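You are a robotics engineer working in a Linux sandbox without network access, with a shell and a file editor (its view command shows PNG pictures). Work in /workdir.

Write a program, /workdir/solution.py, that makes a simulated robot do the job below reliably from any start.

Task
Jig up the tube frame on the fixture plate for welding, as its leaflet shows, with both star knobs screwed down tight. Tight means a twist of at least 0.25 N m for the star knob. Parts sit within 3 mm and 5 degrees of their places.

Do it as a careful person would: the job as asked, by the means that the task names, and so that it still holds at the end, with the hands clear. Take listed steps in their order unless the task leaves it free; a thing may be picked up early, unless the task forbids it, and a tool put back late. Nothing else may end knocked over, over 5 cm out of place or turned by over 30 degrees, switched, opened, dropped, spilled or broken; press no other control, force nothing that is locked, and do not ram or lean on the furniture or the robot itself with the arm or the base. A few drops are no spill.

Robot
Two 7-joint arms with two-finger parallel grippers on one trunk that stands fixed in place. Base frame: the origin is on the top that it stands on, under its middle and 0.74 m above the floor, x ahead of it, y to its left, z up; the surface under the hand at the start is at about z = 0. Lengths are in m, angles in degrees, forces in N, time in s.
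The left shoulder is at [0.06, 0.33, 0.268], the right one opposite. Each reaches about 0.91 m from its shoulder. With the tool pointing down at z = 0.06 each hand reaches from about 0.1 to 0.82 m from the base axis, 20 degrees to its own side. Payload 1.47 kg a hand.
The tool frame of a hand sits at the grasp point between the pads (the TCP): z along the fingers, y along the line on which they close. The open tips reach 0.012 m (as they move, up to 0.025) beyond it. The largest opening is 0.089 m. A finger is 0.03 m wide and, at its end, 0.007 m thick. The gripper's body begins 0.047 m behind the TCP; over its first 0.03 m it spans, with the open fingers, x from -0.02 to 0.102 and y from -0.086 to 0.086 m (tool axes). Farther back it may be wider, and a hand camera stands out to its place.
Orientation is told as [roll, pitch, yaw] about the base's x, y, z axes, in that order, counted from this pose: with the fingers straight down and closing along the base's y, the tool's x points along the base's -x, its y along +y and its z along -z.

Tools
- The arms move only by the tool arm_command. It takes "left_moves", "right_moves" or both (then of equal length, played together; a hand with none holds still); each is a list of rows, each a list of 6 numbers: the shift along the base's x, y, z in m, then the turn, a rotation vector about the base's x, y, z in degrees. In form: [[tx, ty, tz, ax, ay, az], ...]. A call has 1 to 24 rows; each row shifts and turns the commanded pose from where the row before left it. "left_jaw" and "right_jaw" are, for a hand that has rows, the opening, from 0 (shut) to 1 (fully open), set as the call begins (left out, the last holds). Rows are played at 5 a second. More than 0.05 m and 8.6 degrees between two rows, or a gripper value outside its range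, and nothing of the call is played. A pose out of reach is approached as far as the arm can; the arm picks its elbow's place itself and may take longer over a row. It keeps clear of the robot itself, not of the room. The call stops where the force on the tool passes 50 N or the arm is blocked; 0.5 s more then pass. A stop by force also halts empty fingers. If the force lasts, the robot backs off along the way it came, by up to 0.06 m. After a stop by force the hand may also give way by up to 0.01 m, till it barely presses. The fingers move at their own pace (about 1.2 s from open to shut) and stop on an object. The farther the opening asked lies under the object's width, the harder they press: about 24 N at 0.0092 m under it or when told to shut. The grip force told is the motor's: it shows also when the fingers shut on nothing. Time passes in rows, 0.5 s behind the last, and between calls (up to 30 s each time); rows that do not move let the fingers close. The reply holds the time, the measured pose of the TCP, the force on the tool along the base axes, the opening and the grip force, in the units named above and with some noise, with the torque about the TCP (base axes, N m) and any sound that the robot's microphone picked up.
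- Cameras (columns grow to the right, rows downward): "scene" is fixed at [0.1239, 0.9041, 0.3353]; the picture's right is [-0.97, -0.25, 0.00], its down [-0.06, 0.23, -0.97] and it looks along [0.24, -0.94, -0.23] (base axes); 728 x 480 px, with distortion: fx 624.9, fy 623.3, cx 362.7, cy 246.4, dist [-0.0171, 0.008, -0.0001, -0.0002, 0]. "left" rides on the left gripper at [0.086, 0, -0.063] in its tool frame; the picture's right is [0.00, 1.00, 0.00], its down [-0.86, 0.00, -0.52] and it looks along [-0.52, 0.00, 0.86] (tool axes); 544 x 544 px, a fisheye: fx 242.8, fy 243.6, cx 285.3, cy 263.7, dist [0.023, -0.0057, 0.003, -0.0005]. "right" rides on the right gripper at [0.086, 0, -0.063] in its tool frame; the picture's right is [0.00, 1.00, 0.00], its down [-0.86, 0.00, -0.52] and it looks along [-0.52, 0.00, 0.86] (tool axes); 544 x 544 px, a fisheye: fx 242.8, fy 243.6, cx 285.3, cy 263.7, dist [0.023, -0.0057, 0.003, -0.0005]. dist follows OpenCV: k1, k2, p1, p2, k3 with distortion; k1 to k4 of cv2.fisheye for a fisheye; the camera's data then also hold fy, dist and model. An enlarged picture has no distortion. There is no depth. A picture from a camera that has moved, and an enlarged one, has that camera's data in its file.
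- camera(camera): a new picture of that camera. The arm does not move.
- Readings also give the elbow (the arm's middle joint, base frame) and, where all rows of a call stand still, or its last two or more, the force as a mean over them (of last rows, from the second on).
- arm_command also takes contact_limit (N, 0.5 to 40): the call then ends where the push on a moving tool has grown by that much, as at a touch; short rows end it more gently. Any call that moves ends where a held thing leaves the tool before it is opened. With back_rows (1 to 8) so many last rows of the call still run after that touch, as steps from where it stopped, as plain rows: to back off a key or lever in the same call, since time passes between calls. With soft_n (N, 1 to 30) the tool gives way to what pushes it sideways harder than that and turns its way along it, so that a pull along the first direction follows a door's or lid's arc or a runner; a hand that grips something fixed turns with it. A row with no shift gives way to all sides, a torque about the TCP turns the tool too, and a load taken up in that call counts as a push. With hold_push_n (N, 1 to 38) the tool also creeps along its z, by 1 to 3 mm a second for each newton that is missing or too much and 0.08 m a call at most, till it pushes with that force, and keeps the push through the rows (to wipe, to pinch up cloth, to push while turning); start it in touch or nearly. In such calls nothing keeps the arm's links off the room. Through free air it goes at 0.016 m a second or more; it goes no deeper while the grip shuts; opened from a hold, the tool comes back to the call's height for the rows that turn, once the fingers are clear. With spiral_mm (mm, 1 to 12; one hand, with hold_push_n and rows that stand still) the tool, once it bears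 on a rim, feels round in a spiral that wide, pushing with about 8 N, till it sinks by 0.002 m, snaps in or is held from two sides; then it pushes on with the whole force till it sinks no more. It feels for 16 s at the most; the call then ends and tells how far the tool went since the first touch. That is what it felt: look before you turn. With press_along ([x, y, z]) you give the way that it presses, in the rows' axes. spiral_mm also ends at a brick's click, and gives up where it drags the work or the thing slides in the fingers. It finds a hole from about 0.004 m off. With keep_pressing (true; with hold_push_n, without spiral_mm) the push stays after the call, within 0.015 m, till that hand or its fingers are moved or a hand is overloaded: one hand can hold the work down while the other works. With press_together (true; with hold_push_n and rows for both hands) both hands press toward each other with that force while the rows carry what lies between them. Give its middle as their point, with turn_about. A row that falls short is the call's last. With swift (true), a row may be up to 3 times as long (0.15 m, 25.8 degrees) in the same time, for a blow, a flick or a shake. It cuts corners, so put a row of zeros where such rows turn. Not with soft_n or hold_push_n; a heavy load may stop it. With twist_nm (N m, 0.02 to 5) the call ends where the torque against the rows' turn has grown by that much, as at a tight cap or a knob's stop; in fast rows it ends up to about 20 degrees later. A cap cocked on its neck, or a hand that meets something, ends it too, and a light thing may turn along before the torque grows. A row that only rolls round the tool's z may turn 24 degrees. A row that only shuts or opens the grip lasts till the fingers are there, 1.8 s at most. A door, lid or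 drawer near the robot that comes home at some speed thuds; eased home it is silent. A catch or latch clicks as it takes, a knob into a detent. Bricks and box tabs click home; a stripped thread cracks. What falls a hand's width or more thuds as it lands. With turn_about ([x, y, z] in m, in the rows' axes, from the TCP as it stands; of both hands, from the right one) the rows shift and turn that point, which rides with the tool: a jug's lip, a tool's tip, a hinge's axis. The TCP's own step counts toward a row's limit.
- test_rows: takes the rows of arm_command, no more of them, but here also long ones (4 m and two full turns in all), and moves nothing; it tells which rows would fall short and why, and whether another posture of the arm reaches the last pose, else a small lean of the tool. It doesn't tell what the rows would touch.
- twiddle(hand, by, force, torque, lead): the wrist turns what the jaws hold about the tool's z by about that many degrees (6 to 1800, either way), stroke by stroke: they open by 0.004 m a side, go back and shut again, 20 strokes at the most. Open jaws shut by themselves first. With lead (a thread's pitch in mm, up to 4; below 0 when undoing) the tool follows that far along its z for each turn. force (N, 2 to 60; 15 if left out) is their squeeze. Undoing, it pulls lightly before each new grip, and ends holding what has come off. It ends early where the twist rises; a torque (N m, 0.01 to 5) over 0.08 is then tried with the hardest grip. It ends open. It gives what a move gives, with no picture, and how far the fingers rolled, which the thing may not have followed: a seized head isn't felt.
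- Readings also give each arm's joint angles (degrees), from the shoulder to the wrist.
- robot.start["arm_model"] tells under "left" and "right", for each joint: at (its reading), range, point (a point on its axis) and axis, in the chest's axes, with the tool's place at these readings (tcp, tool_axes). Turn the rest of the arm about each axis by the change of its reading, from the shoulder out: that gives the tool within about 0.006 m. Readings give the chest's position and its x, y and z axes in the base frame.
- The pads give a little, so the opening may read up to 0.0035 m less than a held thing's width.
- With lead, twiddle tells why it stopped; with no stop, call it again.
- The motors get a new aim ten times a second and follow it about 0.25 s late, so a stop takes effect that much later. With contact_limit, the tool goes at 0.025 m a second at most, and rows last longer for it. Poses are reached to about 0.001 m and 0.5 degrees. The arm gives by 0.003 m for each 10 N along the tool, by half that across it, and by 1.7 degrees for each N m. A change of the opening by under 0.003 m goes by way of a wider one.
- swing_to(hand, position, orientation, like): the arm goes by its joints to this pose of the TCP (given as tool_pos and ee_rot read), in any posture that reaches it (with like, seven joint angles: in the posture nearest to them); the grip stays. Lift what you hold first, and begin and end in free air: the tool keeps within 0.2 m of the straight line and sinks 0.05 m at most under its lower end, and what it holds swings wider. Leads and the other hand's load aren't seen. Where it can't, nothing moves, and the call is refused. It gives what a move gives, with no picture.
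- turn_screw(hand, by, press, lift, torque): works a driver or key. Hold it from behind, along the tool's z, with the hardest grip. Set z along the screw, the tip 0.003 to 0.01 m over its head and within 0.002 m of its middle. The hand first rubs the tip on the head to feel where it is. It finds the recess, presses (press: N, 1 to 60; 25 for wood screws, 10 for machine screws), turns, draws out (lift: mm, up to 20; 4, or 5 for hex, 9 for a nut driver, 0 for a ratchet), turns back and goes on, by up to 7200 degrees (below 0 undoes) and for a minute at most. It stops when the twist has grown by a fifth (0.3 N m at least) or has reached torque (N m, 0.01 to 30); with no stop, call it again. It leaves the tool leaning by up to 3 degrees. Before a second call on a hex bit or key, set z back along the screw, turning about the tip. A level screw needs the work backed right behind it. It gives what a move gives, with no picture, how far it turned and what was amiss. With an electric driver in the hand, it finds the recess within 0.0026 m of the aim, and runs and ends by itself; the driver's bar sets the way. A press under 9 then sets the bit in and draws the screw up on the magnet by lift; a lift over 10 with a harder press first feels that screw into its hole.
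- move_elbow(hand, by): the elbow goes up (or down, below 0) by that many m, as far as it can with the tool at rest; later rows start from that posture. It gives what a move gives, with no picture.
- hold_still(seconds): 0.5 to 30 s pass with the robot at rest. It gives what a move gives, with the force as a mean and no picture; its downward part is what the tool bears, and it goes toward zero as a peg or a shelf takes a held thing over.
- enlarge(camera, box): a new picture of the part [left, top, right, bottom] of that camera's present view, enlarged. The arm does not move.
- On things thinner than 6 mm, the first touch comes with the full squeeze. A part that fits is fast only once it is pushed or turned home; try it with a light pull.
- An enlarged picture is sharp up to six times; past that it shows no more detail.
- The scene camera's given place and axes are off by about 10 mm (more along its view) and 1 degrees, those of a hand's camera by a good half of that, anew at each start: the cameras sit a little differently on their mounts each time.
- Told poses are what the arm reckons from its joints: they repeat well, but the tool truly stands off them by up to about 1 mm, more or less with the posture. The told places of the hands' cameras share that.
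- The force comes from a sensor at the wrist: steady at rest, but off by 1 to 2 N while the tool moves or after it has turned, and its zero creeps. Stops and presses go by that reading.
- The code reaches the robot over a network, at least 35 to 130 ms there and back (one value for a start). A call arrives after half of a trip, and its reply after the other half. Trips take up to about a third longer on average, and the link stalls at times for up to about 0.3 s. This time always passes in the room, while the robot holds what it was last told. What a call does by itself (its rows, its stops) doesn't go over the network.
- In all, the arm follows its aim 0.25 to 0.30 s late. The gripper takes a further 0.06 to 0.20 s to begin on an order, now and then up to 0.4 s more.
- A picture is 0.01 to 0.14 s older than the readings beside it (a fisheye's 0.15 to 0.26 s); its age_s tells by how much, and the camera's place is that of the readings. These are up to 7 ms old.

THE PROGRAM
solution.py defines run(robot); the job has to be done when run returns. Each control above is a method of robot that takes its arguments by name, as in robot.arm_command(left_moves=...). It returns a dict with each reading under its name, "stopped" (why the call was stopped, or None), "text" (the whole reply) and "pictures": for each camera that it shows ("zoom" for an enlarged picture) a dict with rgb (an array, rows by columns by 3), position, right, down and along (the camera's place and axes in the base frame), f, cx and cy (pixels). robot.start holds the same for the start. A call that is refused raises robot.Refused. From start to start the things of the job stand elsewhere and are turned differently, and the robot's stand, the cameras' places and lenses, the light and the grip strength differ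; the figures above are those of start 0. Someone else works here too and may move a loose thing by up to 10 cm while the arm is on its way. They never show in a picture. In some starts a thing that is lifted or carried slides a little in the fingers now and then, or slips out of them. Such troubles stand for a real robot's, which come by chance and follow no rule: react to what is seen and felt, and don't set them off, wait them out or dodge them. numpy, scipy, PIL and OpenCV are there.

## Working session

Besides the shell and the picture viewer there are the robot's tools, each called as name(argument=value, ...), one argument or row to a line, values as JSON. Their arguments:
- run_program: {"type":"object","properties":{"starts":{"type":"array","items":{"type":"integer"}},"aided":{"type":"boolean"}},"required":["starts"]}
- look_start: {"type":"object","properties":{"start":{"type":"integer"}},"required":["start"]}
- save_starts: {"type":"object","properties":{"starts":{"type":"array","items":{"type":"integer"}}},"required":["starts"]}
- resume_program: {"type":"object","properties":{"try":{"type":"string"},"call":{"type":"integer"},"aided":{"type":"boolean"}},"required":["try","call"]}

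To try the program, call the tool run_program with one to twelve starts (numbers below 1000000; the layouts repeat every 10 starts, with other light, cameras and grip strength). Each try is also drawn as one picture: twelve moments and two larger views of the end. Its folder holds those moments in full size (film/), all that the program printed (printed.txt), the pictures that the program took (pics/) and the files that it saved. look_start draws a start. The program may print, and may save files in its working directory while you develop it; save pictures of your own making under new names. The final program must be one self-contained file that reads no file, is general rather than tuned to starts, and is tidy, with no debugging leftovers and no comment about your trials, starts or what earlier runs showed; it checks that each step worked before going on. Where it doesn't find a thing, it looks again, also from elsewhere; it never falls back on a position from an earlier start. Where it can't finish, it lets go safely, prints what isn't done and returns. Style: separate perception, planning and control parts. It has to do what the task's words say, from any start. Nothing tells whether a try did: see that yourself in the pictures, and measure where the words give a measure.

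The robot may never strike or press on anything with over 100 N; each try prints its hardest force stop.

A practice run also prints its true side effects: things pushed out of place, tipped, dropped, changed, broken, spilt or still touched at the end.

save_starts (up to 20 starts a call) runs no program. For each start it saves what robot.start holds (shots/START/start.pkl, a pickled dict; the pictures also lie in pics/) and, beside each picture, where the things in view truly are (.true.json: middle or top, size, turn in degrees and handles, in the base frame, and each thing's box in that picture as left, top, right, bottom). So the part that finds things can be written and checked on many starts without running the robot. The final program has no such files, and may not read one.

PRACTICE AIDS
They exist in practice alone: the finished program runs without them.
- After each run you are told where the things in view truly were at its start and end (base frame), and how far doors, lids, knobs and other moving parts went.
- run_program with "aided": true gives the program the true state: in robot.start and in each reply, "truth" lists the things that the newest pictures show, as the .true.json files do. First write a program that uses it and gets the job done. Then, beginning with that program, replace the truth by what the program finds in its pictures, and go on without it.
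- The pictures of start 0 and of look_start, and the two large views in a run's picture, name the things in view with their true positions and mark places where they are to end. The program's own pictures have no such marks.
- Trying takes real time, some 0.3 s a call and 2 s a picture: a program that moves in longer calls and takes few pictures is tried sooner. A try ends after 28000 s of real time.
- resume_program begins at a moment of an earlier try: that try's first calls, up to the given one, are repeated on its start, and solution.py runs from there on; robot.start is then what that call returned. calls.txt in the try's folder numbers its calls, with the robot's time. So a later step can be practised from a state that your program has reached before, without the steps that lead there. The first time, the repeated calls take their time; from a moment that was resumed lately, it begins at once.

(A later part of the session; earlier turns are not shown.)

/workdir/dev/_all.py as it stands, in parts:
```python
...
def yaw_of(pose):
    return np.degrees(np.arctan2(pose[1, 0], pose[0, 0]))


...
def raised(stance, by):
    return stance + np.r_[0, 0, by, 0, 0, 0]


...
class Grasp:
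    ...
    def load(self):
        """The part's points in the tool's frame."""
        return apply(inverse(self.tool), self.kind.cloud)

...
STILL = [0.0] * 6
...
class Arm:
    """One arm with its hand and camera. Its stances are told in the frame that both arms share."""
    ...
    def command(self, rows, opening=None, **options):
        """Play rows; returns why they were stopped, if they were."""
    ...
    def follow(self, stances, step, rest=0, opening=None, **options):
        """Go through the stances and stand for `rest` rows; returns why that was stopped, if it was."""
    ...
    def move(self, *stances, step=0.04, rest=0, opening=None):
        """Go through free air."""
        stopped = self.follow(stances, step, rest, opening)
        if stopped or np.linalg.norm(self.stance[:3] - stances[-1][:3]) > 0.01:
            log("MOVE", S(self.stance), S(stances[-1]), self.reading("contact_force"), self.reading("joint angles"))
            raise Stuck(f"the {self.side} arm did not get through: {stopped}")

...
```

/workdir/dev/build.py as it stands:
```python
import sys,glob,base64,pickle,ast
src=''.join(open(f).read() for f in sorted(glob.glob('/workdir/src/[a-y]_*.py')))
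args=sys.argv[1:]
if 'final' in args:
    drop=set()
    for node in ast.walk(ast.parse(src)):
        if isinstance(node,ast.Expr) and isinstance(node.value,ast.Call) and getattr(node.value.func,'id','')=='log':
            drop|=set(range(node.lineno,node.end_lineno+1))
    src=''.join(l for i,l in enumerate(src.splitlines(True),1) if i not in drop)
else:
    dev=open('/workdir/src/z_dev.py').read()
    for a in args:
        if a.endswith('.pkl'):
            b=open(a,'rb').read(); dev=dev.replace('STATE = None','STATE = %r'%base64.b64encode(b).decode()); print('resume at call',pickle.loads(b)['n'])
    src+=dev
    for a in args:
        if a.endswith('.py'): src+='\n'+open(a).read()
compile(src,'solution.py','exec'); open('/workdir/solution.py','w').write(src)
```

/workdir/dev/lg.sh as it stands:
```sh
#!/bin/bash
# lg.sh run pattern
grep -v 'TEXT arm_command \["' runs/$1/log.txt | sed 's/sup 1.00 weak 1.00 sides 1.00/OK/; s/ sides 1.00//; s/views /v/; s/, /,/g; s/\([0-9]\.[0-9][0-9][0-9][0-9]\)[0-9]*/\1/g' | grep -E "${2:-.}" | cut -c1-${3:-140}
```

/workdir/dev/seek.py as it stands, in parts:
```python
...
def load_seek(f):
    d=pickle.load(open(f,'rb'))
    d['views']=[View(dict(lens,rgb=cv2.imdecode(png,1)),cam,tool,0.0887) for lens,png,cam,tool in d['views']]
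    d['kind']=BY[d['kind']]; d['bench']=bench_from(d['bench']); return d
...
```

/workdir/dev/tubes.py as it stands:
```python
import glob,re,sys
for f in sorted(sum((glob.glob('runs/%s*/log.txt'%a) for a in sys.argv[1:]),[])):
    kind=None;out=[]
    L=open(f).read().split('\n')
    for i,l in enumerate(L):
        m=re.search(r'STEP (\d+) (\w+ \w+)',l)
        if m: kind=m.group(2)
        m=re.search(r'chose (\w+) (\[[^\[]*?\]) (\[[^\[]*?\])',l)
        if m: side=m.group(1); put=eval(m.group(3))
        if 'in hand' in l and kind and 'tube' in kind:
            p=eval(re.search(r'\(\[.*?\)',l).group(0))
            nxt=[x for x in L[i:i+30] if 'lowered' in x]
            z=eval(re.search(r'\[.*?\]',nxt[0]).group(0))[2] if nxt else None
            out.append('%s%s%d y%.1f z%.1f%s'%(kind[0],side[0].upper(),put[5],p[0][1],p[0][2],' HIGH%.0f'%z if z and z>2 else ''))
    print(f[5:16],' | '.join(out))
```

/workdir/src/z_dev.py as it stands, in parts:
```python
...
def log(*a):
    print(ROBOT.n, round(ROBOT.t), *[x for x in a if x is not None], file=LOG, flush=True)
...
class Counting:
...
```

```bash
cd /workdir && python3 dev/tubes.py 017 018 019; python3 - <<'E'
import json,glob
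for f in sorted(glob.glob('/workdir/runs/019_start26/pics/*.json')):
    if 'true' in f: continue
    d=json.load(open(f)); p=d.get('position')
    n=int(f.split('/')[-1][:3])
    if 'zoom' in f and 280<n<380: print(f[-13:],[round(x*1000) for x in p],round(d['f']))
E
```

```text
017_start21 
017_start22 
017_start23 
018_start21 lL270 y-0.2 z0.5 | lL270 y0.3 z0.5 | sL180 y0.6 z0.3 HIGH24 | sL0 y-0.9 z0.3 HIGH6 | lL270 y-0.7 z0.3 HIGH10
018_start22 lL90 y-0.1 z0.1 | lL270 y-0.1 z-0.3 | sL180 y-0.7 z-0.6 | sL0 y0.9 z0.0
019_start24 lL270 y-0.3 z0.7 | lL270 y0.3 z-0.1 | sL180 y0.5 z0.3 HIGH15 | sL0 y-0.7 z0.3 HIGH19
019_start25 lL270 y-0.5 z-0.3 | lL270 y0.8 z0.4 | sL180 y-0.6 z-0.5 | sL0 y0.1 z0.3
019_start26 lL90 y-0.0 z-0.1 HIGH22 | lL270 y-0.0 z-0.1 | sL180 y-1.2 z0.2 HIGH19 | sR0 y0.2 z-0.2 | sL180 y1.5 z-1.2 HIGH20 | sL180 y1.5 z-0.8 HIGH19 | sL180 y1.2 z-0.2 HIGH18 | lL270 y-0.0 z0.7 HIGH20 | lL270 y-0.3 z1.4 HIGH21 | lL270 y-0.3 z2.3 HIGH21 | lL90 y-0.3 z-0.3 | lL270 y0.2 z0.2 HIGH24 | sL180 y1.1 z-2.2 | lR-89 y0.2 z-0.6 HIGH10
019_start27 lL270 y-0.2 z0.0 | lL270 y0.1 z0.1 | sL180 y0.8 z-1.2 HIGH16 | lL90 y-0.4 z-1.2 HIGH11 | lL90 y-0.3 z-0.6 | sL0 y-1.1 z-0.5 HIGH18 | sL0 y-1.1 z2.6
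019_start28 
019_start29 lL270 y1.1 z0.8 | lL270 y-1.3 z-0.7 | sL180 y-0.2 z0.3 HIGH20 | lL90 y1.2 z-0.6 HIGH10 | lL90 y1.1 z-0.3 | sL180 y0.4 z0.5
019_start30 lL270 y0.9 z-0.8 | lL90 y-1.9 z0.2 | sL180 y0.9 z0.2 | sL0 y-0.2 z1.3
019_start31 lL90 y-1.0 z-0.1 | lL90 y1.4 z-0.6 | sL180 y0.5 z-0.7 | sL0 y-0.7 z-0.5
289_zoom.json [302, -103, 160] 1025
299_zoom.json [302, -101, 183] 1170
302_zoom.json [301, -336, 175] 1182
324_zoom.json [228, -296, 201] 623
327_zoom.json [275, -248, 200] 225
330_zoom.json [184, -249, 201] 443
333_zoom.json [182, -340, 201] 874
336_zoom.json [275, -341, 201] 674
339_zoom.json [200, -377, 175] 1182
349_zoom.json [305, -192, 161] 1025
357_zoom.json [304, -193, 184] 1170
```

```bash
cd /workdir && for r in 018_start21 019_start24 019_start27 019_start29; do echo == $r; dev/lg.sh $r "." 150 | awk '/STEP (6|7|8|9) /{on=1} /STEP (10|11|12|[0-5]) /{on=0} on' | grep -E "STEP|chose|in hand|local|lowered|pushed|inspect|first touch|review (long|short)" | sed 's/ sup.*//; s/TEXT arm_command//' | head -48; done
```

```text
== 018_start21
157 251 STEP 6 long tube 1
159 255   chose left [300.7,207.9,28.0,-0.0,-0.0,8.0] [248.3,15.7,62.0,0.0,0.0,270.1] 0
172 275   in hand ([-0.44,-0.23,0.52],0.04,0.16)
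172 275   local plate [ 0.86 -0.02 -0.26]
180 282   lowered [0.0,-0.9,-0.2,0.0,-0.1,-0.2] False [ 0.2 -0.6 -0.8]
183 285   inspect ([0.87,0.29,-0.31],-0.28,0.0) OK v1
183 285 STEP 7 long tube 1
184 285   chose left [316.2,258.9,27.7,-0.0,0.0,180.1] [403.3,15.9,62.0,0.0,0.0,270.1] 0
197 303   in hand ([2.02,0.35,0.49],-0.01,0.06)
197 303   local plate [ 0.59 -0.34  0.01] OK v0
205 310   lowered [0.4,-0.4,-0.4,0.1,-0.2,-0.1] False [-1.  -0.2 -0.6]
208 313   inspect ([-0.99,-0.52,-0.32],-0.05,0.0) OK v1
208 313 STEP 8 short tube 1
209 313   chose left [366.3,316.0,27.7,-0.0,0.0,178.5] [362.0,-86.7,62.0,0.0,0.0,180.1] 0
221 330   in hand ([0.51,0.57,0.31],-0.06,0.87)
221 330   local plate [-0.02 -0.38  0.42] OK v0
226 335   lowered [0.5,-0.1,23.8,0.3,0.2,0.2] True [-0.2  0.8  0. ]
227 354  ['the left tool went since the first touch: [-0.0026,-0.0003,-0.0005]']
227 354   pushed home [-2.0,-0.5,-1.8,0.3,0.3,-0.2] [-0.6  0.7  6.3]
230 358   inspect ([-1.62,-0.49,-0.39],-0.19,0.0)
233 360 STEP 9 short tube 1
234 360   chose left [327.1,354.8,27.4,-0.0,0.0,180.0] [289.7,118.2,62.0,0.0,0.0,0.1] 0
247 380   in hand ([1.76,-0.95,0.31],0.13,0.15)
247 380   local plate [ 0.71  0.19 -0.08]
254 387   lowered [0.2,0.0,5.6,0.2,-0.1,0.0] True [-0.4  0.8  1.3]
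255 392  ['the left tool went since the first touch: [-0.0017,-0.0003,-0.0074]']
255 392   pushed home [-1.1,-0.8,-2.0,0.1,4.3,0.0] [-0.3  0.4  0.4] stopped in row 6 (left hand): it sank and bears again,or is held from two sides; t
258 396   inspect ([1.5,0.27,-0.4],0.08,0.0) OK v1
1012 1664 STEP 6 long tube 2
1041 1743   chose left [247.8,15.9,72.6,-0.9,-0.1,90.1] [263.0,315.8,30.7,54.0,0.0,90.0] 0
1054 1763 STEP 6 long tube 3
1093 1832   review long tube ([0.36,-0.48,-0.36],-0.02,1.17) OK v4
1093 1832   review short tube ([-0.62,-0.48,-1.38],-0.71,1.18) OK v2
1093 1832   review short tube ([1.82,0.18,-0.38],-0.31,0.72)
1098 1832   chose left [246.8,316.4,44.0,0.0,0.0,45.0] [261.8,316.4,44.0,0.0,0.0,45.0] 0
1104 1864 STEP 6 long tube 4
1143 1927   review long tube ([0.38,-0.39,-0.46],0.01,1.22) OK v4
1143 1927   review short tube ([-0.71,-0.48,-1.63],-0.72,0.76)
1143 1927   review short tube ([1.94,0.02,-0.41],-0.31,0.78) OK v4
1144 1927   chose left [260.6,316.6,37.9,-1.1,-0.1,92.7] [283.0,315.8,30.7,54.0,0.0,90.0] 0
1157 1958 STEP 6 long tube 5
1198 2020   review long tube ([0.41,-0.38,-0.27],0.03,1.08) OK v4
1198 2020   review short tube ([-0.64,-0.52,-0.76],-0.75,0.49)
1198 2020   review short tube ([1.83,-0.1,-0.53],-0.35,0.52)
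1199 2020   chose left [265.3,315.2,27.1,-1.1,-0.1,90.6] [248.3,15.7,62.0,0.0,0.0,270.1] 0
1212 2040   in hand ([-1.22,-0.7,0.29],0.09,0.19)
1212 2040   local plate [ 0.46 -0.17 -0.11]
1219 2047   lowered [-0.0,0.8,10.4,0.2,-0.0,-0.1] True [-0.1  0.  -1.7]
== 019_start24
438 677 STEP 6 long tube 1
439 677   chose left [333.3,208.7,28.0,-0.0,-0.0,6.4] [248.9,15.8,62.0,0.0,0.0,270.1] 0
452 700   in hand ([-0.67,-0.33,0.69],0.1,0.44)
452 700   local plate [0.07 0.12 0.17]
460 708   lowered [0.3,-0.7,-0.4,0.0,-0.1,0.1] True [0.  0.4 0.9]
463 710   inspect ([0.68,0.03,-0.1],0.05,0.0) OK v1
463 710 STEP 7 long tube 1
475 719   review long tube ([0.77,0.05,0.32],0.09,0.12) OK v3
476 719   chose left [310.8,261.1,27.9,-0.0,0.0,181.0] [403.9,16.0,62.0,0.0,0.0,270.1] 0
489 739   in hand ([1.47,0.35,-0.14],-0.07,0.25)
489 739   local plate [ 0.03 -0.02  0.35] OK v0
497 746   lowered [-0.6,-0.7,-0.3,-0.1,-0.1,-0.1] False [ 0.  -0.5 -0.2]
500 749   inspect ([-0.84,0.29,0.09],0.07,0.0) OK v1
500 749 STEP 8 short tube 1
501 749   chose left [315.4,313.0,27.9,-0.0,0.0,178.5] [290.6,-86.6,62.0,0.0,0.0,180.1] 0
513 767   in hand ([0.66,0.52,0.33],-0.04,0.11)
513 767   local plate [ 0.05 -0.09  0.28]
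519 772   lowered [0.7,0.6,15.3,0.1,1.0,0.2] True [ 0.1 -0.4 -1.3]
520 790  ['the left tool went since the first touch: [-0.0009,-0.001,-0.001]','hardest press of base,trunk or arm so far: 39 N']
520 790   pushed home [0.2,-0.9,-0.8,-0.0,0.5,0.5] [2.1 4.  5.1]
523 794   inspect ([-0.19,-0.74,0.02],0.59,0.0) OK v1
523 794 STEP 9 short tube 1
524 794   chose left [337.2,357.7,27.9,-0.0,0.0,176.4] [290.3,118.4,62.0,0.0,0.0,0.1] 0
537 815   in hand ([0.68,-0.67,0.29],0.03,0.22)
537 815   local plate [0.05 0.16 0.16]
543 822   lowered [0.4,-0.8,19.1,-0.2,0.4,-0.1] True [-0.5 -0.3 -0.2]
544 826  ['the left tool went since the first touch: [0.0003,0.0005,-0.0193]','hardest press of base,trunk or arm so far: 39 N']
544 826   pushed home [1.0,-0.5,-0.4,0.2,-0.6,0.0] [-0.3  0.4  0.7] stopped in row 6 (left hand): it sank and bears again,or is held from two sides; t
547 830   inspect ([0.34,0.12,0.16],0.09,0.0)
== 019_start27
246 410 STEP 6 long tube 1
248 414   chose left [172.9,194.3,27.5,-0.0,-0.0,0.2] [249.1,34.1,62.0,0.0,0.0,270.1] 0
261 437   in hand ([-0.0,-0.16,0.04],-0.07,0.34)
261 437   local plate [0.07 0.34 0.49] OK v0
269 446   lowered [0.2,-0.0,-0.0,-0.2,-0.2,0.1] True [ 1.3 -0.2 -1.9]
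272 449   inspect ([-0.35,-0.27,0.49],0.11,0.0)
272 449 STEP 7 long tube 1
284 459   review long tube ([0.14,-0.14,-0.36],0.04,1.85) OK v4
285 459   chose left [281.7,259.2,27.6,-0.0,-0.0,175.9] [404.2,16.4,62.0,0.0,0.0,270.1] 0
298 481   in hand ([1.91,0.14,0.12],-0.02,0.17)
298 481   local plate [-0.04  0.17 -0.04]
306 491   lowered [-0.3,0.1,0.5,0.1,0.0,0.1] True [-0.1  0.1 -1.5]
309 495   inspect ([-0.06,0.25,0.5],0.08,0.0) OK v1
309 495 STEP 8 short tube 1
310 495   chose left [281.9,307.9,27.7,-0.0,-0.0,174.7] [362.8,-86.2,62.0,0.0,0.0,180.1] 0
322 514   in hand ([-0.87,0.82,-1.2],-0.26,1.68)
322 514   local plate [-0.22  0.11  0.16]
328 523   lowered [0.3,0.2,16.4,0.3,0.2,0.0] True [-0.6  0.   0.2]
329 528  ['the left tool went since the first touch: [-0.0026,0.0005,-0.0191]']
329 528   pushed home [-2.5,0.6,-3.1,0.1,-1.2,-0.2] [ 0.1 -0.3 -0.2] stopped in row 6 (left hand): it sank and bears again,or is held from two sides; 
332 531   inspect ([-1.49,0.87,0.16],0.14,0.0)
335 534   inspect ([-1.3,1.09,-0.13],0.07,0.0) OK v1
335 534 STEP 9 short tube 1
338 541   chose left [341.4,359.5,28.1,-0.0,0.0,179.4] [290.5,118.7,62.0,0.0,0.0,0.1] 0
351 562 STEP 9 short tube 2
390 622   review long tube ([-3.49,0.14,0.21],-0.18,1.91) OK v4
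391 622   inspect ([-3.56,-0.23,0.1],-0.14,0.01) OK v1
394 627   inspect ([-3.08,-0.06,0.29],-0.21,0.0)
394 627   review long tube ([0.46,0.36,-0.56],0.38,2.42) OK v4
394 627   review short tube ([-1.86,1.18,-0.38],0.19,0.53)
394 627 STEP 6 long tube 2
395 627   chose left [249.1,19.2,62.3,0.0,-0.0,89.9] [249.2,16.1,62.0,0.0,0.0,90.1] 0
407 641   in hand ([0.08,-0.36,-1.2],0.12,0.44)
407 641   local plate [-0.02  0.29 -0.15]
414 648   lowered [0.9,-0.8,10.9,-0.2,0.1,0.1] True [-0.4  0.2 -1. ]
415 654  ['the left tool went since the first touch: [-0.0016,0.0029,-0.0109]']
415 654   pushed home [-0.7,2.2,-0.5,-0.2,-4.9,0.0] [ 1.3 -0.1 -1.9] stopped in row 6 (left hand): it sank and bears again,or is held from two sides; 
418 657   inspect ([-3.47,-0.62,0.23],-0.07,0.01)
421 659   inspect ([-3.28,-0.38,0.21],-0.11,0.0)
421 659 STEP 6 long tube 3
422 659   chose left [248.8,19.4,62.2,0.0,-0.0,90.0] [249.2,16.1,62.0,0.0,0.0,90.1] 0
434 672   in hand ([-0.69,-0.35,-0.59],0.2,0.34)
434 672   local plate [-0.15  0.4  -0.02]
442 686   lowered [-0.2,0.2,0.2,-0.5,0.0,-0.1] True [ 0.1  0.2 -2.1]
445 689   inspect ([-0.35,-0.06,0.17],-0.26,0.0) OK v1
445 689 STEP 9 short tube 3
452 689   chose left [300.9,283.4,38.2,0.1,0.0,18.3] [300.0,293.2,30.7,-54.0,0.0,180.0] 0
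466 721 STEP 9 short tube 4
== 019_start29
199 303 STEP 6 long tube 1
201 307   chose left [312.4,214.2,27.6,-0.0,0.0,1.7] [250.2,14.9,62.0,0.0,0.0,270.0] 0
214 328   in hand ([-1.03,1.09,0.78],-0.03,0.29)
214 328   local plate [ 0.13 -0.11  0.31] OK v0
222 339   lowered [0.1,-0.1,-0.2,-0.0,-0.3,-0.1] False [2.5 1.4 0.8]
225 342   inspect ([0.41,-0.09,-0.1],-0.03,0.0) OK v1
225 342 STEP 7 long tube 1
237 352   review long tube ([0.25,-0.05,0.16],-0.01,0.43) OK v4
238 352   chose left [301.2,259.1,27.6,-0.0,-0.0,179.1] [405.2,14.9,62.0,0.0,0.0,270.0] 0
251 373   in hand ([-1.09,-1.3,-0.74],-0.09,0.51)
251 373   local plate [ 0.21 -0.15  0.02] OK v0
259 381   lowered [-0.0,-0.2,-0.4,-0.1,-0.3,0.1] False [ 0.2 -0.1 -1.8]
262 384   inspect ([-0.06,0.5,-0.08],-0.09,0.0) OK v1
262 384 STEP 8 short tube 1
263 384   chose left [250.5,306.8,27.7,-0.0,-0.0,181.0] [363.7,-87.6,62.0,0.0,0.0,180.0] 0
275 405 STEP 8 short tube 2
314 463   review long tube ([0.19,-0.15,0.08],0.06,0.73)
314 463   review long tube ([-0.44,0.77,0.23],-0.01,0.14) OK v2
315 463   chose left [314.2,98.9,61.5,0.0,-0.1,150.0] [363.7,-87.6,62.0,0.0,0.0,180.0] 0
327 480   in hand ([-0.63,-0.24,0.26],-0.1,0.93)
327 480   local plate [-0.02 -0.01  0.34] OK v0
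333 488   lowered [-0.1,0.9,20.1,0.2,0.1,-0.2] True [ 0.4 -0.4 -1.3]
334 494  ['the left tool went since the first touch: [-0.003,0.0015,-0.0202]']
334 494   pushed home [-2.2,1.2,-0.5,0.0,-0.4,0.0] [-0.4  0.2  0.4] stopped in row 6 (left hand): it sank and bears again,or is held from two sides; t
337 497   inspect ([-1.54,1.27,-0.06],0.02,0.0)
340 499   inspect ([-1.44,1.11,-0.22],-0.05,0.0)
340 499 STEP 9 short tube 1
341 499   chose left [328.5,358.4,27.7,-0.0,-0.0,178.3] [291.8,117.4,62.0,0.0,0.0,-0.0] 0
354 523 STEP 9 short tube 2
393 583   review long tube ([-3.39,0.27,-0.02],-0.07,1.33)
394 583   inspect ([0.0,0.0,0.0],0.0,0.0)
397 587   inspect ([-3.25,0.16,-0.29],-0.05,0.01)
400 590   inspect ([-3.37,0.37,-0.45],-0.12,0.0)
400 590   review long tube ([0.5,0.24,-0.14],0.17,1.83) OK v4
400 590   review short tube ([-1.52,1.53,-0.17],0.04,0.33) OK v3
400 590 STEP 6 long tube 2
401 590   chose left [250.4,18.2,61.7,0.0,0.0,89.9] [250.2,14.9,62.0,0.0,0.0,90.0] 0
413 605   in hand ([-0.53,1.16,-0.64],-0.06,0.45)
413 605   local plate [ 0.18  0.18 -0.  ] OK v0
420 612   lowered [-0.1,-0.2,10.3,-0.1,0.1,0.1] True [ 0.8  0.4 -1.3]
421 616  ['the left tool went since the first touch: [0.0005,0.0024,-0.0112]']
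421 616   pushed home [0.7,0.8,-1.3,1.1,-5.2,0.2] [ 0.6  0.  -2.2] stopped in row 6 (left hand): it sank and bears again,or is held from two sides; th
424 620   inspect ([-2.18,0.47,0.11],0.32,0.0) OK v1
427 622   inspect ([-2.05,0.49,-0.09],0.25,0.0)
427 622 STEP 6 long tube 3
428 622   chose left [250.7,17.0,61.9,0.0,-0.0,90.2] [250.2,14.9,62.0,0.0,0.0,90.0] 0
440 636   in hand ([0.1,1.08,-0.31],-0.07,0.51)
440 636   local plate [0.05 0.23 0.07]
```

```bash
cd /workdir && grep -h "lowered" runs/015_start1[1-3]/log.txt | head -40 | cut -c1-150; ls dev/src_v1; grep -n "def descent" -A14 dev/src_v1/* | head -40
```

```text
53 126   lowered [[0.8, -0.2], [-0.4, 0.4], [0.1, -0.4], [-0.1, 0.5]] [0.2, -0.1, 0.1, 0.0, 0.2, -0.1] False [-0.6 -0.7  2.1]
73 151   lowered [[-0.1, 0.2], [-0.2, 0.3], [0.3, -0.3], [-0.1, 0.5]] [-0.1, 0.0, -0.1, -0.1, 0.0, 0.1] True [-0.3 -0.1  0.2]
165 275   lowered [[0.2, -0.1], [0.2, -0.0], [0.1, 0.1], [-0.4, -0.4]] [-0.2, 0.2, 0.2, 0.0, 0.1, 0.1] False [-0.2 -0.5  0. ]
496 712   lowered [[0.1, -0.1], [0.1, 0.1], [0.1, 0.2], [0.2, -0.3], [0.0, 0.2], [0.2, -0.4], [-0.3, 0.8]] [-0.3, -0.8, 0.5, 0.1, -0.3, -0.4] True [-0
520 742   lowered [[-0.1, 0.1], [-0.3, -0.1], [0.7, 0.4], [-0.7, 0.3], [-0.1, -0.7], [-0.5, -0.3], [0.6, -0.2]] [-0.2, 0.1, 0.1, -0.0, -0.1, -0.2] Fal
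53 125   lowered [[-0.5, 0.3], [1.0, -0.4], [-0.7, 0.4], [0.5, 0.0]] [0.2, 0.2, 0.0, 0.3, 0.2, 0.0] True [ 0.1 -0.2  0. ]
73 149   lowered [[-0.6, 0.8], [-0.3, -0.2], [0.8, -0.1], [-0.3, -0.4]] [0.4, 0.3, -0.4, 0.2, 0.1, -0.3] False [-0.6  0.   0.8]
93 174   lowered [[0.5, 0.1], [-0.2, 0.1], [0.2, 0.4], [-0.2, -0.0]] [-0.1, 0.5, 0.4, 0.0, 0.1, -0.1] True [0. 0. 0.]
113 199   lowered [[-0.8, -0.0], [0.7, -0.1], [-0.1, -0.4], [-0.5, 0.5]] [-0.0, 0.3, 0.1, -0.3, 0.2, 0.3] True [ 0.2 -0.3  0.4]
135 225   lowered [[-0.0, 0.9], [0.1, -0.5], [-0.1, 0.1], [-0.0, 0.0]] [0.2, 0.4, 0.1, -0.1, -0.2, 0.4] False [-0.1 -0.3  0.5]
155 248   lowered [[0.2, 0.2], [0.0, 0.1], [0.1, 0.3], [0.4, -0.1]] [0.0, 0.0, 0.1, 0.2, 0.1, -0.0] False [ 0. -1.  3.]
180 282   lowered [[-0.1, 0.4], [-0.1, 0.5], [0.4, -0.2], [-0.1, -0.5], [-0.5, -0.0], [0.1, 0.1], [0.0, 0.3]] [-0.1, -0.1, -0.1, 0.2, -0.2, -0.1] Fals
204 311   lowered [[0.5, -0.1], [0.2, 0.9], [-0.3, -0.9], [-0.3, 0.4], [0.3, -0.1], [0.5, 0.2], [-0.5, -0.5]] [0.2, -0.1, -0.4, -0.2, -0.1, -0.3] Fals
227 339   lowered [[-0.0, -0.6], [1.1, 0.2], [-0.3, 0.2], [-0.7, 0.7], [0.2, -0.4], [0.3, -0.3], [-0.0, 0.5]] [0.2, -0.4, -0.4, -0.6, -0.2, -0.1] Fals
251 371   lowered [[-0.6, 0.2], [1.0, -0.4], [-0.6, 0.4], [0.0, 0.8], [-0.1, -0.5], [-0.5, -0.4], [0.5, 0.3]] [0.0, -0.2, -0.3, 0.0, -0.0, 0.2] False 
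273 400   lowered [[0.1, 0.4], [0.4, -0.5], [-0.2, 0.4], [-0.0, -0.1]] [0.1, -0.3, -0.4, -0.1, -0.1, -0.2] False [ 0.2  0.1 -1.1]
304 438   lowered [[0.1, -0.4], [-0.4, 0.4], [-0.2, -0.4], [0.2, 0.6]] [0.9, -0.2, -0.2, 0.2, -0.0, -0.0] True [0.3 0.  0.4]
334 474   lowered [[0.4, 0.5], [-0.4, 0.3], [-0.0, -0.7], [0.1, 0.3]] [0.1, -0.5, -0.0, 0.0, 0.1, 0.1] True [-1.1  0.2 -2.2]
355 501   lowered [[-0.5, 0.7], [1.2, -0.2], [-1.3, 0.3], [0.4, -0.4]] [-0.1, 0.2, -0.0, 0.2, -0.0, 0.1] False [ 0.2  0.1 -3.8]
a_model.py
b_perception.py
c_planning.py
d_control.py
e_job.py
z_dev.py
dev/src_v1/c_planning.py:113:def descent(kind, goal, place):
dev/src_v1/c_planning.py-114-    """Stances that lower a part to its goal in short legs; a tube keeps off the pins till the last."""
dev/src_v1/c_planning.py-115-    legs = [raised(goal, kind.entry + height) for height in (0.009, 0.0065, 0.004, 0.0015)]
dev/src_v1/c_planning.py-116-    if kind in (LONG_TUBE, SHORT_TUBE):
dev/src_v1/c_planning.py-117-        legs += [raised(goal, height) for height in (0.0215, 0.012, 0.003)]
dev/src_v1/c_planning.py-118-        legs = [leg + np.r_[place.pose[:3, 1] * 0.0003, 0, 0, 0] for leg in legs]
dev/src_v1/c_planning.py-119-        return legs + [raised(goal, -0.001) - np.r_[place.pose[:3, 1] * 0.0003, 0, 0, 0]]
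dev/src_v1/c_planning.py-120-    return legs + [raised(goal, -0.001)]
dev/src_v1/c_planning.py-121-
dev/src_v1/c_planning.py-122-
dev/src_v1/c_planning.py-123-def aloft(stance, load=0.0):
dev/src_v1/c_planning.py-124-    """The stance at travelling height, with a load that hangs this far below the finger tips."""
dev/src_v1/c_planning.py-125-    return raised(stance, TRAVEL_HEIGHT + finger_reach(0.02) + load - stance[2])
dev/src_v1/c_planning.py-126-
dev/src_v1/c_planning.py-127-
```

```bash
cd /workdir && cat > dev/x_settle.py <<'E'
def run(robot):
    global ROBOT
    ROBOT = robot = Counting(robot)
    arm = Arm(robot, "left")
    for yaw in (270, 0):
        base = np.array([0.25, 0.02, 0.20, 0, 0, yaw])
        def err(t): return np.round(np.r_[(arm.stance - t)[:3]*1e3, (arm.stance - t)[3:]], 2).tolist()
        arm.move(base, rest=3); log("arrive", err(base))
        for k in range(4):
            arm.command([STILL]); log("still", err(base))
        for name, opt, rest in (("plain", {}, 0), ("limit", dict(contact_limit=5), 0), ("limit+rest", dict(contact_limit=5), 2)):
            arm.move(base, rest=3); log("arrive", err(base))
            for k in range(1, 8):
                arm.command([[0, 0, -0.0025, 0, 0, 0]] + [STILL] * rest, **opt); log("open", name, err(raised(base, -0.0025 * k)))
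            arm.move(base, rest=3); log("arrive", err(base))
            for k in range(1, 8):
                arm.follow([raised(base, -0.0025 * k)], 0.005, rest=rest, **opt); log("closed", name, err(raised(base, -0.0025 * k)))
E
python3 dev/build.py dev/x_settle.py
```

```text
(no output)
```

run_program(
  starts=[0],
  aided=true,
)

```text
start 0: the program ran to its end; ended at 115 s after 108 calls; force stops 0; side effects: none; picture: runs/020_start0/film.png
truly, at the start (base frame, m): stop pin middle [0.227, -0.19, 0.029], turned -90.0 degrees; stop pin middle [0.227, -0.242, 0.029], turned -90.0 degrees; stop pin middle [0.227, -0.294, 0.029], turned -90.0 degrees; stop pin middle [0.279, -0.19, 0.029], turned -90.0 degrees; stop pin middle [0.279, -0.242, 0.029], turned -90.0 degrees; stop pin middle [0.279, -0.294, 0.029], turned -90.0 degrees; long tube middle [0.309, 0.207, 0.01], turned 7.0 degrees; short tube middle [0.27, 0.313, 0.01], turned 0.0 degrees; corner gusset middle [0.373, -0.202, 0.016], turned -90.0 degrees; clamp bar middle [0.441, -0.27, 0.006], turned -1.0 degrees; clamp washer middle [0.334, -0.21, 0.014], turned -90.0 degrees; long tube middle [0.304, 0.26, 0.01], turned -1.0 degrees; short tube middle [0.292, 0.354, 0.01], turned 0.0 degrees; corner gusset middle [0.373, -0.282, 0.016], turned -90.0 degrees; clamp bar middle [0.498, -0.279, 0.006], turned 8.0 degrees; clamp washer middle [0.334, -0.266, 0.014], turned -92.0 degrees
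truly, at the end (base frame, m): stop pin middle [0.227, -0.19, 0.029], turned -90.0 degrees; stop pin middle [0.227, -0.242, 0.029], turned -90.0 degrees; stop pin middle [0.227, -0.294, 0.029], turned -90.0 degrees; stop pin middle [0.279, -0.19, 0.029], turned -90.0 degrees; stop pin middle [0.279, -0.242, 0.029], turned -90.0 degrees; stop pin middle [0.279, -0.294, 0.029], turned -90.0 degrees; long tube middle [0.309, 0.207, 0.01], turned 7.0 degrees; short tube middle [0.27, 0.313, 0.01], turned 0.0 degrees; corner gusset middle [0.373, -0.202, 0.016], turned -90.0 degrees; clamp bar middle [0.441, -0.27, 0.006], turned -1.0 degrees; clamp washer middle [0.334, -0.21, 0.014], turned -90.0 degrees; long tube middle [0.304, 0.26, 0.01], turned -1.0 degrees; short tube middle [0.292, 0.354, 0.01], turned 0.0 degrees; corner gusset middle [0.373, -0.282, 0.016], turned -90.0 degrees; clamp bar middle [0.498, -0.279, 0.006], turned 8.0 degrees; clamp washer middle [0.334, -0.266, 0.014], turned -92.0 degrees
```

```bash
cd /workdir && cut -d' ' -f3- runs/020_start0/log.txt | grep -v TEXT | sed 's/, /,/g' | awk '{k=$1" "($1=="open"||$1=="closed"?$2:""); v=$NF; if(k!=p){printf "\n%s: ",k; p=k}; printf "%s ",v}'; sed -n 1,30p runs/020_start0/calls.txt | tr '\n' ';'
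```

```text
arrive : [-1.3,0.3,-1.4,-0.1,0.0,-0.3] 
still : [-1.3,0.3,-1.4,-0.1,0.0,-0.3] [-1.3,0.3,-1.4,-0.1,0.0,-0.3] [-1.3,0.3,-1.4,-0.1,0.0,-0.3] [-1.3,0.3,-1.4,-0.1,0.0,-0.3] 
arrive : [0.2,-0.2,0.1,0.4,0.1,0.2] 
open plain: [0.2,-0.3,0.3,0.3,0.1,0.2] [0.1,-0.1,0.4,0.3,0.1,0.2] [0.0,-0.2,0.6,0.3,0.1,0.2] [0.2,-0.4,0.4,0.3,0.1,0.2] [-0.2,-0.2,0.6,0.3,0.1,0.2] [-0.1,0.0,0.5,0.3,0.1,0.2] [0.1,-0.2,-0.1,0.3,0.1,0.2] 
arrive : [-0.1,-0.4,0.2,-0.1,0.0,0.2] 
closed plain: [0.3,0.9,-0.2,-0.2,-0.0,-0.3] [0.1,0.0,0.4,0.3,0.2,0.2] [-0.1,-0.2,0.1,-0.2,-0.3,-0.1] [-0.4,-0.3,0.2,-0.2,-0.3,-0.1] [0.5,0.0,-0.4,0.2,0.4,-0.1] [-0.2,0.1,-0.5,0.3,-0.1,0.4] [-0.1,-0.4,0.7,-0.2,-0.2,-0.1] 
arrive : [0.1,0.4,0.2,-0.2,0.2,-0.1] 
open limit: [0.0,0.4,0.1,-0.2,0.2,-0.1] [-0.2,0.3,0.1,-0.2,0.2,-0.1] [0.2,0.2,0.3,-0.2,0.2,-0.1] [0.3,0.2,-0.4,-0.2,0.2,-0.1] [0.2,0.3,0.1,-0.2,0.2,-0.1] [-0.2,0.5,-0.3,-0.2,0.2,-0.1] [0.0,0.8,0.1,-0.2,0.2,-0.1] 
arrive : [-0.1,-0.4,-0.5,0.0,0.0,-0.1] 
closed limit: [0.0,-0.5,0.0,0.0,0.0,-0.1] [0.2,0.2,-0.6,0.0,0.0,0.4] [0.4,0.6,1.3,0.0,0.0,-0.1] [-0.2,0.0,-0.2,0.0,0.0,-0.1] [-0.2,-0.2,-0.5,0.0,0.0,-0.1] [0.0,-0.4,-0.3,0.0,0.0,-0.1] [-0.2,0.6,0.4,0.0,0.0,0.4] 
arrive : [0.0,-0.5,0.1,0.0,0.0,-0.1] 
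open limit+rest: [0.0,-0.5,0.0,0.0,0.0,-0.1] [0.0,-0.5,0.4,0.0,0.0,-0.1] [-0.1,-0.9,0.4,0.0,0.0,-0.1] [-0.1,-0.9,0.0,0.0,0.0,-0.1] [0.0,-0.6,0.6,0.0,0.0,-0.1] [-0.1,0.2,0.0,0.0,0.0,-0.1] [-0.1,-0.3,0.3,0.0,0.0,-0.1] 
arrive : [0.0,0.0,-0.1,0.0,0.0,-0.1] 
closed limit+rest: [0.2,0.0,0.1,0.0,0.0,-0.1] [0.2,0.4,0.0,0.0,0.0,-0.1] [0.3,0.1,0.1,0.0,0.0,-0.1] [-0.6,-0.4,0.2,0.0,0.0,0.4] [0.7,-0.4,-0.7,0.0,0.0,-0.1] [-0.8,0.3,0.0,0.0,0.0,-0.1] [0.6,0.5,0.5,0.0,-0.1,-0.1] 
arrive : [0.2,-0.2,0.0,0.2,0.2,0.1] 
still : [0.2,-0.2,0.0,0.2,0.2,0.1] [0.2,-0.2,0.0,0.2,0.2,0.1] [0.2,-0.2,0.0,0.2,0.2,0.1] [0.2,-0.2,0.0,0.2,0.2,0.1] 
arrive : [0.1,0.3,0.1,-0.1,-0.4,0.1] 
open plain: [0.3,0.2,0.1,-0.1,-0.4,0.1] [0.2,0.3,-0.3,-0.1,-0.3,0.1] [-0.1,0.3,-0.1,-0.1,-0.3,0.1] [0.2,0.0,-0.4,-0.1,-0.4,0.1] [-0.1,-0.1,0.1,-0.1,-0.4,0.1] [0.2,0.7,-0.1,-0.1,-0.4,0.1] [0.4,0.5,0.2,-0.1,-0.4,0.1] 
arrive : [-0.1,-0.4,-0.2,0.2,0.3,0.1] 
closed plain: [-0.1,0.2,0.0,-0.3,0.1,-0.3] [-0.2,-0.2,0.2,0.3,-0.2,0.1] [-0.3,0.3,-0.6,-0.2,0.2,0.2] [0.2,-0.4,0.0,-0.1,-0.4,-0.4] [0.2,0.5,0.3,0.2,0.2,0.1] [0.4,-0.6,-0.3,0.0,0.2,0.1] [0.1,0.7,0.2,-0.1,-0.3,0.1] 
arrive : [-0.6,0.0,0.2,0.1,0.1,0.1] 
open limit: [-0.4,-0.4,0.2,-0.0,0.1,0.1] [-0.4,-0.4,-0.1,0.1,0.1,0.1] [-0.5,-0.4,0.0,0.1,0.1,0.1] [-0.2,-0.3,-0.2,0.1,0.1,0.1] [-0.5,-0.5,0.1,0.1,0.1,0.1] [-0.5,-0.5,0.1,0.1,0.1,0.1] [-0.3,-0.4,0.1,0.1,0.1,0.1] 
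arrive : [-0.2,0.3,0.0,0.1,0.1,0.1] 
closed limit: [0.2,-0.5,-0.3,0.1,0.1,-0.4] [0.1,0.3,0.3,-0.4,0.0,0.1] [-0.1,0.2,-0.4,0.1,0.1,0.1] [-0.1,0.3,-0.2,0.2,-0.4,0.1] [0.3,-1.0,0.5,0.1,0.1,0.1] [-0.3,0.4,-0.1,-0.4,0.0,-0.4] [-0.2,0.3,0.3,0.1,0.1,0.1] 
arrive : [-0.1,-0.3,0.0,0.1,0.1,0.1] 
open limit+rest: [0.1,-0.3,0.0,0.1,0.1,0.1] [0.5,-0.8,-0.2,0.1,0.1,0.1] [0.2,-0.4,-0.3,0.1,0.1,0.1] [0.1,-0.6,-0.2,0.1,0.1,0.1] [0.4,0.0,-0.4,0.1,0.1,0.1] [0.1,0.2,-0.2,0.1,0.1,0.1] [0.3,0.2,0.1,0.1,0.1,0.1] 
arrive : [-0.2,-0.3,-0.5,-0.1,-0.1,0.1] 
closed limit+rest: [-0.4,-0.5,-0.3,-0.1,-0.1,0.1] [0.6,0.2,0.3,0.2,0.0,-0.2] [-0.5,0.0,-0.2,0.2,0.0,-0.2] [0.5,0.3,0.4,-0.3,-0.1,0.3] [-0.4,0.1,0.1,0.2,0.0,-0.2] [0.5,-0.5,-0.2,0.0,0.0,0.1] [0.0,0.3,0.2,0.0,0.0,0.1] 1 5.4 s arm_command;2 8.6 s arm_command;3 9.3 s arm_command;4 10.1 s arm_command;5 10.9 s arm_command;6 11.6 s arm_command;7 13.0 s arm_command;8 13.8 s arm_command;9 14.5 s arm_command;10 15.3 s arm_command;11 16.1 s arm_command;12 16.8 s arm_command;13 17.6 s arm_command;14 18.4 s arm_command;15 19.7 s arm_command;16 20.5 s arm_command;17 21.2 s arm_command;18 22.0 s arm_command;19 22.8 s arm_command;20 23.5 s arm_command;21 24.3 s arm_command;22 25.1 s arm_command;23 26.4 s arm_command;24 27.2 s arm_command;25 28.0 s arm_command;26 28.7 s arm_command;27 29.5 s arm_command;28 30.3 s arm_command;29 31.0 s arm_command;30 31.8 s arm_command;
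```

```bash
cd /workdir && grep -h -B1 "pushed home" runs/019_*/log.txt runs/018_*/log.txt | grep "pushed home" | awk '{print $5,$6,$7,$8,$9,$10, ($0~/50 N/?"50N":"")}' | tr '\n' ';' | cut -c1-1500; echo; for r in 26 30 31 24; do echo == $r; dev/lg.sh 019_start$r "." 170 | grep -v "TEXT\|options\|review" | grep -B4 "met something" | grep -v "^--" | grep -v "STEP\|MISHAP" | head -16; done
```

```text
[0.4, 0.0, -0.1, -0.1, -0.3, -0.3] ;[0.2, -0.9, -0.8, -0.0, 0.5, 0.5] ;[1.0, -0.5, -0.4, 0.2, -0.6, 0.0] ;[-0.6, -0.2, -0.1, 0.0, -0.2, 0.0] ;[0.5, -0.2, -0.3, 0.4, -0.9, 0.5] ;[0.3, -0.2, 0.1, 0.2, -0.2, 0.1] ;[0.4, 0.5, 1.9, -1.3, 0.5, 0.1] 50N;[-6.1, 0.1, -1.8, -0.2, 0.0, 2.4] ;[-0.5, 0.1, 18.5, 0.0, 0.3, 0.6] ;[2.4, -1.8, 18.1, -0.3, 0.2, 2.8] ;[-0.0, -2.2, 17.4, 0.1, 0.4, 4.1] ;[1.3, -2.0, 19.2, 0.3, -0.1, 0.4] ;[-0.8, -2.8, 19.9, 0.3, -0.5, -0.3] ;[1.1, -1.4, 20.2, 0.4, -0.3, 0.2] ;[-1.1, -2.7, -2.3, -0.1, -0.1, -1.3] ;[-0.8, -2.4, -2.4, 0.1, -0.3, -1.1] ;[-1.3, 0.6, 0.1, 0.2, -0.5, 1.3] ;[-1.1, -0.1, 0.3, 0.4, -0.7, -0.1] ;[-2.5, 0.6, -3.1, 0.1, -1.2, -0.2] ;[-0.7, 2.2, -0.5, -0.2, -4.9, 0.0] ;[0.1, -0.8, 5.8, -0.4, -3.3, 0.6] ;[-0.1, 0.1, 0.2, -0.1, 0.0, -0.2] ;[-2.2, 1.2, -0.5, 0.0, -0.4, 0.0] ;[0.7, 0.8, -1.3, 1.1, -5.2, 0.2] ;[0.2, 0.5, 0.6, 0.0, 0.2, -0.8] ;[-0.8, 1.0, 0.7, -0.5, -0.2, -1.5] ;[-1.2, -0.8, 0.4, 0.8, -1.0, 1.1] ;[-0.1, -0.3, -0.1, 0.6, -1.1, -0.6] ;[-0.4, -0.3, -0.4, 0.4, -0.2, -1.1] ;[-2.0, -0.5, -1.8, 0.3, 0.3, -0.2] ;[-1.1, -0.8, -2.0, 0.1, 4.3, 0.0] ;[-0.5, -1.1, -1.0, 0.2, -4.4, 0.0] ;[-0.8, -0.2, -0.1, 0.1, -0.8, -0.2] ;[-0.6, 0.5, -0.1, -0.3, -0.1, 0.3] ;

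== 26
158 274   chose right [227.3,-243.1,54.9,0.0,0.0,-210.0] [226.5,88.8,65.2,0.0,0.0,-209.9] 0
160 278   before grasp ([-0.16,0.73,0.19],-0.0,0.0) OK v1 0.031 0.021
164 282   down [0.1,0.5,28.6,-0.0,0.1,-0.1] False [0. 0. 0.]
267 417   chose right [227.3,-295.1,55.2,0.0,0.0,-210.0] [326.8,-111.1,65.2,0.0,0.0,-209.9] 0
269 420   before grasp ([-0.23,0.44,0.2],-0.0,0.0) OK v1 0.031 0.021
273 423   down [-0.2,0.1,53.4,-0.0,-0.1,0.2] False [ 0.  -0.1 -0.1]
947 1415   chose right [440.4,-270.4,27.0,0.0,-0.0,-88.1] [326.5,63.9,80.9,0.0,0.0,0.1] 0
949 1421   before grasp ([-0.15,-0.03,-0.12],-0.38,0.0) sup 0.43 weak 0.21 v0 0.031 0.01
953 1425   down [0.5,-0.6,9.2,0.1,-0.1,0.4] True [-1.  -1.5  1.6]
== 30
291 501   strays stop pin 5 [([161,-184,23],0,'m1.30 s1.00 w1.00')]
298 501   chose right [160.7,-184.1,49.6,-0.2,0.0,-253.9] [329.3,-109.5,65.2,0.0,0.0,-255.0] 3
300 514   before grasp ([-0.0,0.27,0.25],-0.0,0.0) OK v1 0.031 0.021
304 517   down [-0.2,0.5,52.9,0.2,0.3,-0.1] False [-0.1  0.   0. ]
334 570   strays stop pin 5 [([161,-184,23],0,'m1.30 s1.00 w1.00')]
339 570   chose right [160.6,-183.9,49.7,-0.2,-0.0,-235.3] [329.3,-109.5,65.2,0.0,0.0,-240.0] 2
341 585   before grasp ([-0.29,0.12,-0.2],0.0,0.0) OK v1 0.031 0.021
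345 589   down [-0.6,0.9,54.1,0.2,0.0,-0.0] False [ 0.   0.1 -0.1]
375 639   strays stop pin 5 [([161,-184,23],0,'m1.30 s1.00 w1.00')]
380 639   chose right [160.6,-184.0,49.7,-0.2,0.1,-216.4] [329.3,-109.5,65.2,0.0,0.0,-210.0] 2
382 653   before grasp ([-0.37,0.21,-0.31],0.0,0.0) OK v1 0.031 0.0211
386 657   down [0.7,1.1,55.0,-0.2,-0.0,0.2] False [-0.1  0.   0.2]
== 31
693 1141   chose left [594.4,262.3,28.6,0.0,-0.0,268.7] [326.9,-35.0,99.1,0.0,0.0,257.2] 0
696 1148   before grasp ([0.63,0.55,0.33],-0.57,0.0) sup 0.93 weak 0.71 v1 0.044 0.015
700 1153   down [0.3,0.2,3.9,0.1,-0.2,0.1] True [0.2 0.1 0. ]
725 1201   strays star knob 4 [([594,262,11],1,'m1.17 s0.91 w0.86')]
726 1201   chose left [595.0,262.3,29.9,-0.5,-1.0,268.1] [326.9,-35.0,99.1,0.0,0.0,257.2] 0
728 1211   before grasp ([-1.1,0.04,0.31],-0.03,0.0) sup 0.81 weak 0.43 v1 0.044 0.0156
732 1217   down [-0.1,-1.0,3.5,0.1,0.1,-0.2] True [-0.2 -0.1 -0.2]
== 24
366 574   strays stop pin 5 [([140,-185,23],0,'m1.30 s1.00 w1.00')]
367 574   chose right [139.7,-184.4,49.6,-0.2,0.0,4.0] [326.6,-109.1,65.2,0.0,0.0,0.1] 0
369 583   before grasp ([-0.27,-0.37,0.16],-0.0,0.0) OK v1 0.031 0.021
373 588   down [5.1,-1.6,8.2,-0.5,-0.6,0.0] True [0.1 0.  0. ]
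949 1382   strays corner gusset 5 [([541,-218,4],1,'m1.30 s1.00 w1.00'),([544,-223,16],61,'m0.59 s0.53 w0.20')]
962 1400   chose right [540.9,-217.6,25.8,0.6,-0.0,-94.9] [288.5,78.7,59.6,0.0,0.0,45.1] 0
964 1405   before grasp ([0.34,-0.07,-0.26],-0.11,0.0) OK v1 0.0366 0.007
968 1409   down [0.5,0.2,10.4,0.3,0.0,-0.1] True [-0.7  0.2  1.9]
996 1452   strays corner gusset 5 [([541,-218,4],1,'m1.30 s1.00 w1.00'),([542,-219,17],43,'m0.56 s0.49 w0.21')]
1009 1469   chose right [540.9,-217.6,25.6,0.6,0.2,-94.9] [288.5,78.7,59.6,0.0,0.0,45.1] 0
1011 1474   before grasp ([0.18,-0.03,0.15],-0.15,0.0) OK v1 0.0366 0.0072
1015 1478   down [1.2,-0.4,10.8,0.1,-0.0,-0.1] True [-0.3 -0.2  1.9]
1089 1595   strays corner gusset 5 [([555,-238,4],0,'m1.30 s1.00 w1.00'),([558,-243,16],62,'m0.61 s0.53 w0.27')]
1102 1613   chose right [555.0,-238.3,26.0,0.0,-0.3,-274.4] [288.5,78.7,59.6,0.0,0.0,-134.9] 0
1105 1621   before grasp ([-1.58,-0.45,-0.9],0.09,0.0) OK v1 0.0378 0.0072
1108 1625   down [0.5,-0.2,11.5,-0.1,0.0,-0.1] True [0.3 0.4 0.4]
```

```bash
cd /workdir && grep -E "^(16[0-6]|27[0-5]) " runs/019_start26/log.txt | grep -E "TEXT|UNWIND" | cut -c1-330; grep -E "^(30[0-6]) " runs/019_start30/log.txt | grep TEXT | cut -c1-330| head -3; grep -E "MOVE" runs/019_start2[78]/log.txt | cut -c1-260 | head -6; dev/lg.sh 019_start24 "survey" 600; python3 - <<'E'
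exec(open('/workdir/dev/seek.py').read().split("if __name__")[0])
d=load_seek(sorted(glob.glob('/workdir/runs/019_start24/seek_09*.pkl'))[-1])
print([(t['name'],np.round(np.array(t['centre'])*1e3).astype(int).tolist(),t.get('turn'),t['tilt']) for t in d['truth'] if 'bar' in t['name'] or 'guss' in t['name']])
print([(p.kind.name,np.round(p.middle*1e3).astype(int).tolist(),round(yaw_of(p.pose))) for p in d['bench'].loose])
cv2.imwrite('/workdir/dev/a.png',np.hstack([cv2.resize(v.image,(400,400))[...,::-1] for v in d['views'][:3]]))
E
```

```text
164 282 TEXT arm_command ["right hand out of reach, approached as far as the arm can: row 1 (row 1: the arm would meet the robot's body; short by 0.005 m and 0.0 degrees)"]
270 421 TEXT arm_command ["right hand out of reach, approached as far as the arm can: row 2 (row 2: the arm would meet the robot's body; short by 0.005 m and 0.0 degrees)"]
271 422 TEXT arm_command ["right hand out of reach, approached as far as the arm can: row 1 (row 1: the arm would meet the robot's body; short by 0.004 m and 0.0 degrees)"]
272 422 TEXT arm_command ["right hand out of reach, approached as far as the arm can: row 1 (row 1: the arm would meet the robot's body; short by 0.004 m and 0.0 degrees)"]
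273 423 TEXT arm_command ["right hand out of reach, approached as far as the arm can: row 1 (row 1: the arm would meet the robot's body; short by 0.005 m and 0.0 degrees)"]
301 515 TEXT arm_command ["right hand out of reach, approached as far as the arm can: row 2 (row 2: the arm would meet the robot's body; short by 0.005 m and 0.0 degrees)"]
302 516 TEXT arm_command ["right hand out of reach, approached as far as the arm can: row 1 (row 1: the arm would meet the robot's body; short by 0.004 m and 0.0 degrees)"]
303 516 TEXT arm_command ["right hand out of reach, approached as far as the arm can: row 1 (row 1: the arm would meet the robot's body; short by 0.005 m and 0.0 degrees)"]
runs/019_start27/log.txt:934 1493 MOVE [339.3, 204.4, 206.6, 0.1, 0.1, -91.3] [360.0, 416.3, 280.0, 0.0, 0.0, 0.0] [-4.9 -1.2 -6.5] [ 139.5 -115.8  -42.   139.   -70.2  140.2 -175.2]
runs/019_start28/log.txt:145 253 MOVE [167.3, -227.8, 169.6, 0.0, 0.0, 15.6] [360.0, -386.6, 280.0, 0.0, 0.0, 0.0] [-0.3  0.2 -0.2] [  73.6  -83.9  -24.3  173.3  -24.1   90.  -124.7]
runs/019_start28/log.txt:180 292 MOVE [-20.5, -179.6, 176.6, 0.0, 0.2, -158.7] [-82.3, -170.9, 177.0, 0.0, 0.0, -205.0] [0.8 0.5 0.5] [ 76.6 -80.8  33.3 168.8  32.6  90.   61.5]
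runs/019_start28/log.txt:190 309 MOVE [-21.1, -179.3, 177.2, 0.1, 0.0, -158.6] [-82.3, -170.9, 177.0, 0.0, 0.0, -205.0] [0.7 0.6 0.5] [ 75.7 -80.9  33.6 168.6  33.   90.5  60.7]
runs/019_start28/log.txt:200 325 MOVE [7.8, -183.1, 177.6, -0.1, -0.1, -137.7] [-82.3, -170.9, 177.0, 0.0, 0.0, -205.0] [0.6 0.4 0.5] [ 63.  -88.6  33.9 169.6  34.3  97.2  26.7]
runs/019_start28/log.txt:210 340 MOVE [7.9, -182.6, 177.4, -0.2, 0.0, -138.3] [-82.3, -170.9, 177.0, 0.0, 0.0, -205.0] [0.8 0.4 0.6] [ 62.7 -88.9  34.1 169.7  34.6  97.4  26.9]
18 28 survey left [('ube',333,209,20),('ube',311,261,20),('ube',351,312,20),('ube',301,360,20),('nob',521,314,20),('nob',490,145,20)]
36 70 survey right [('ube',333,209,20),('ube',311,261,20),('ube',351,312,20),('ube',301,360,20),('nob',521,314,20),('nob',490,145,20),('pin',279,-189,51),('pin',227,-189,52),('pin',279,-241,52),('pin',227,-241,52),('pin',279,-293,51),('pin',227,-293,52),('bar',442,-256,11),('bar',494,-232,11),('set',373,-200,19),('set',373,-281,20),('her',334,-271,16),('her',334,-209,16)]
[('corner gusset', [541, -219, 4], None, 180), ('clamp bar', [489, -351, 6], None, 0), ('corner gusset', [377, -61, 38], None, 0), ('clamp bar', [582, -224, 6], None, 0)]
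[('star knob', [521, 314, 10], -1), ('star knob', [490, 145, 10], 31), ('clamp bar', [442, -256, 5], 90), ('clamp bar', [494, -232, 5], 88), ('clamp washer', [334, -271, 14], 0), ('clamp washer', [334, -209, 14], 0)][ WARN:0@0.530] global loadsave.cpp:1063 imwrite_ Unsupported depth image for selected encoder is fallbacked to CV_8U.
```

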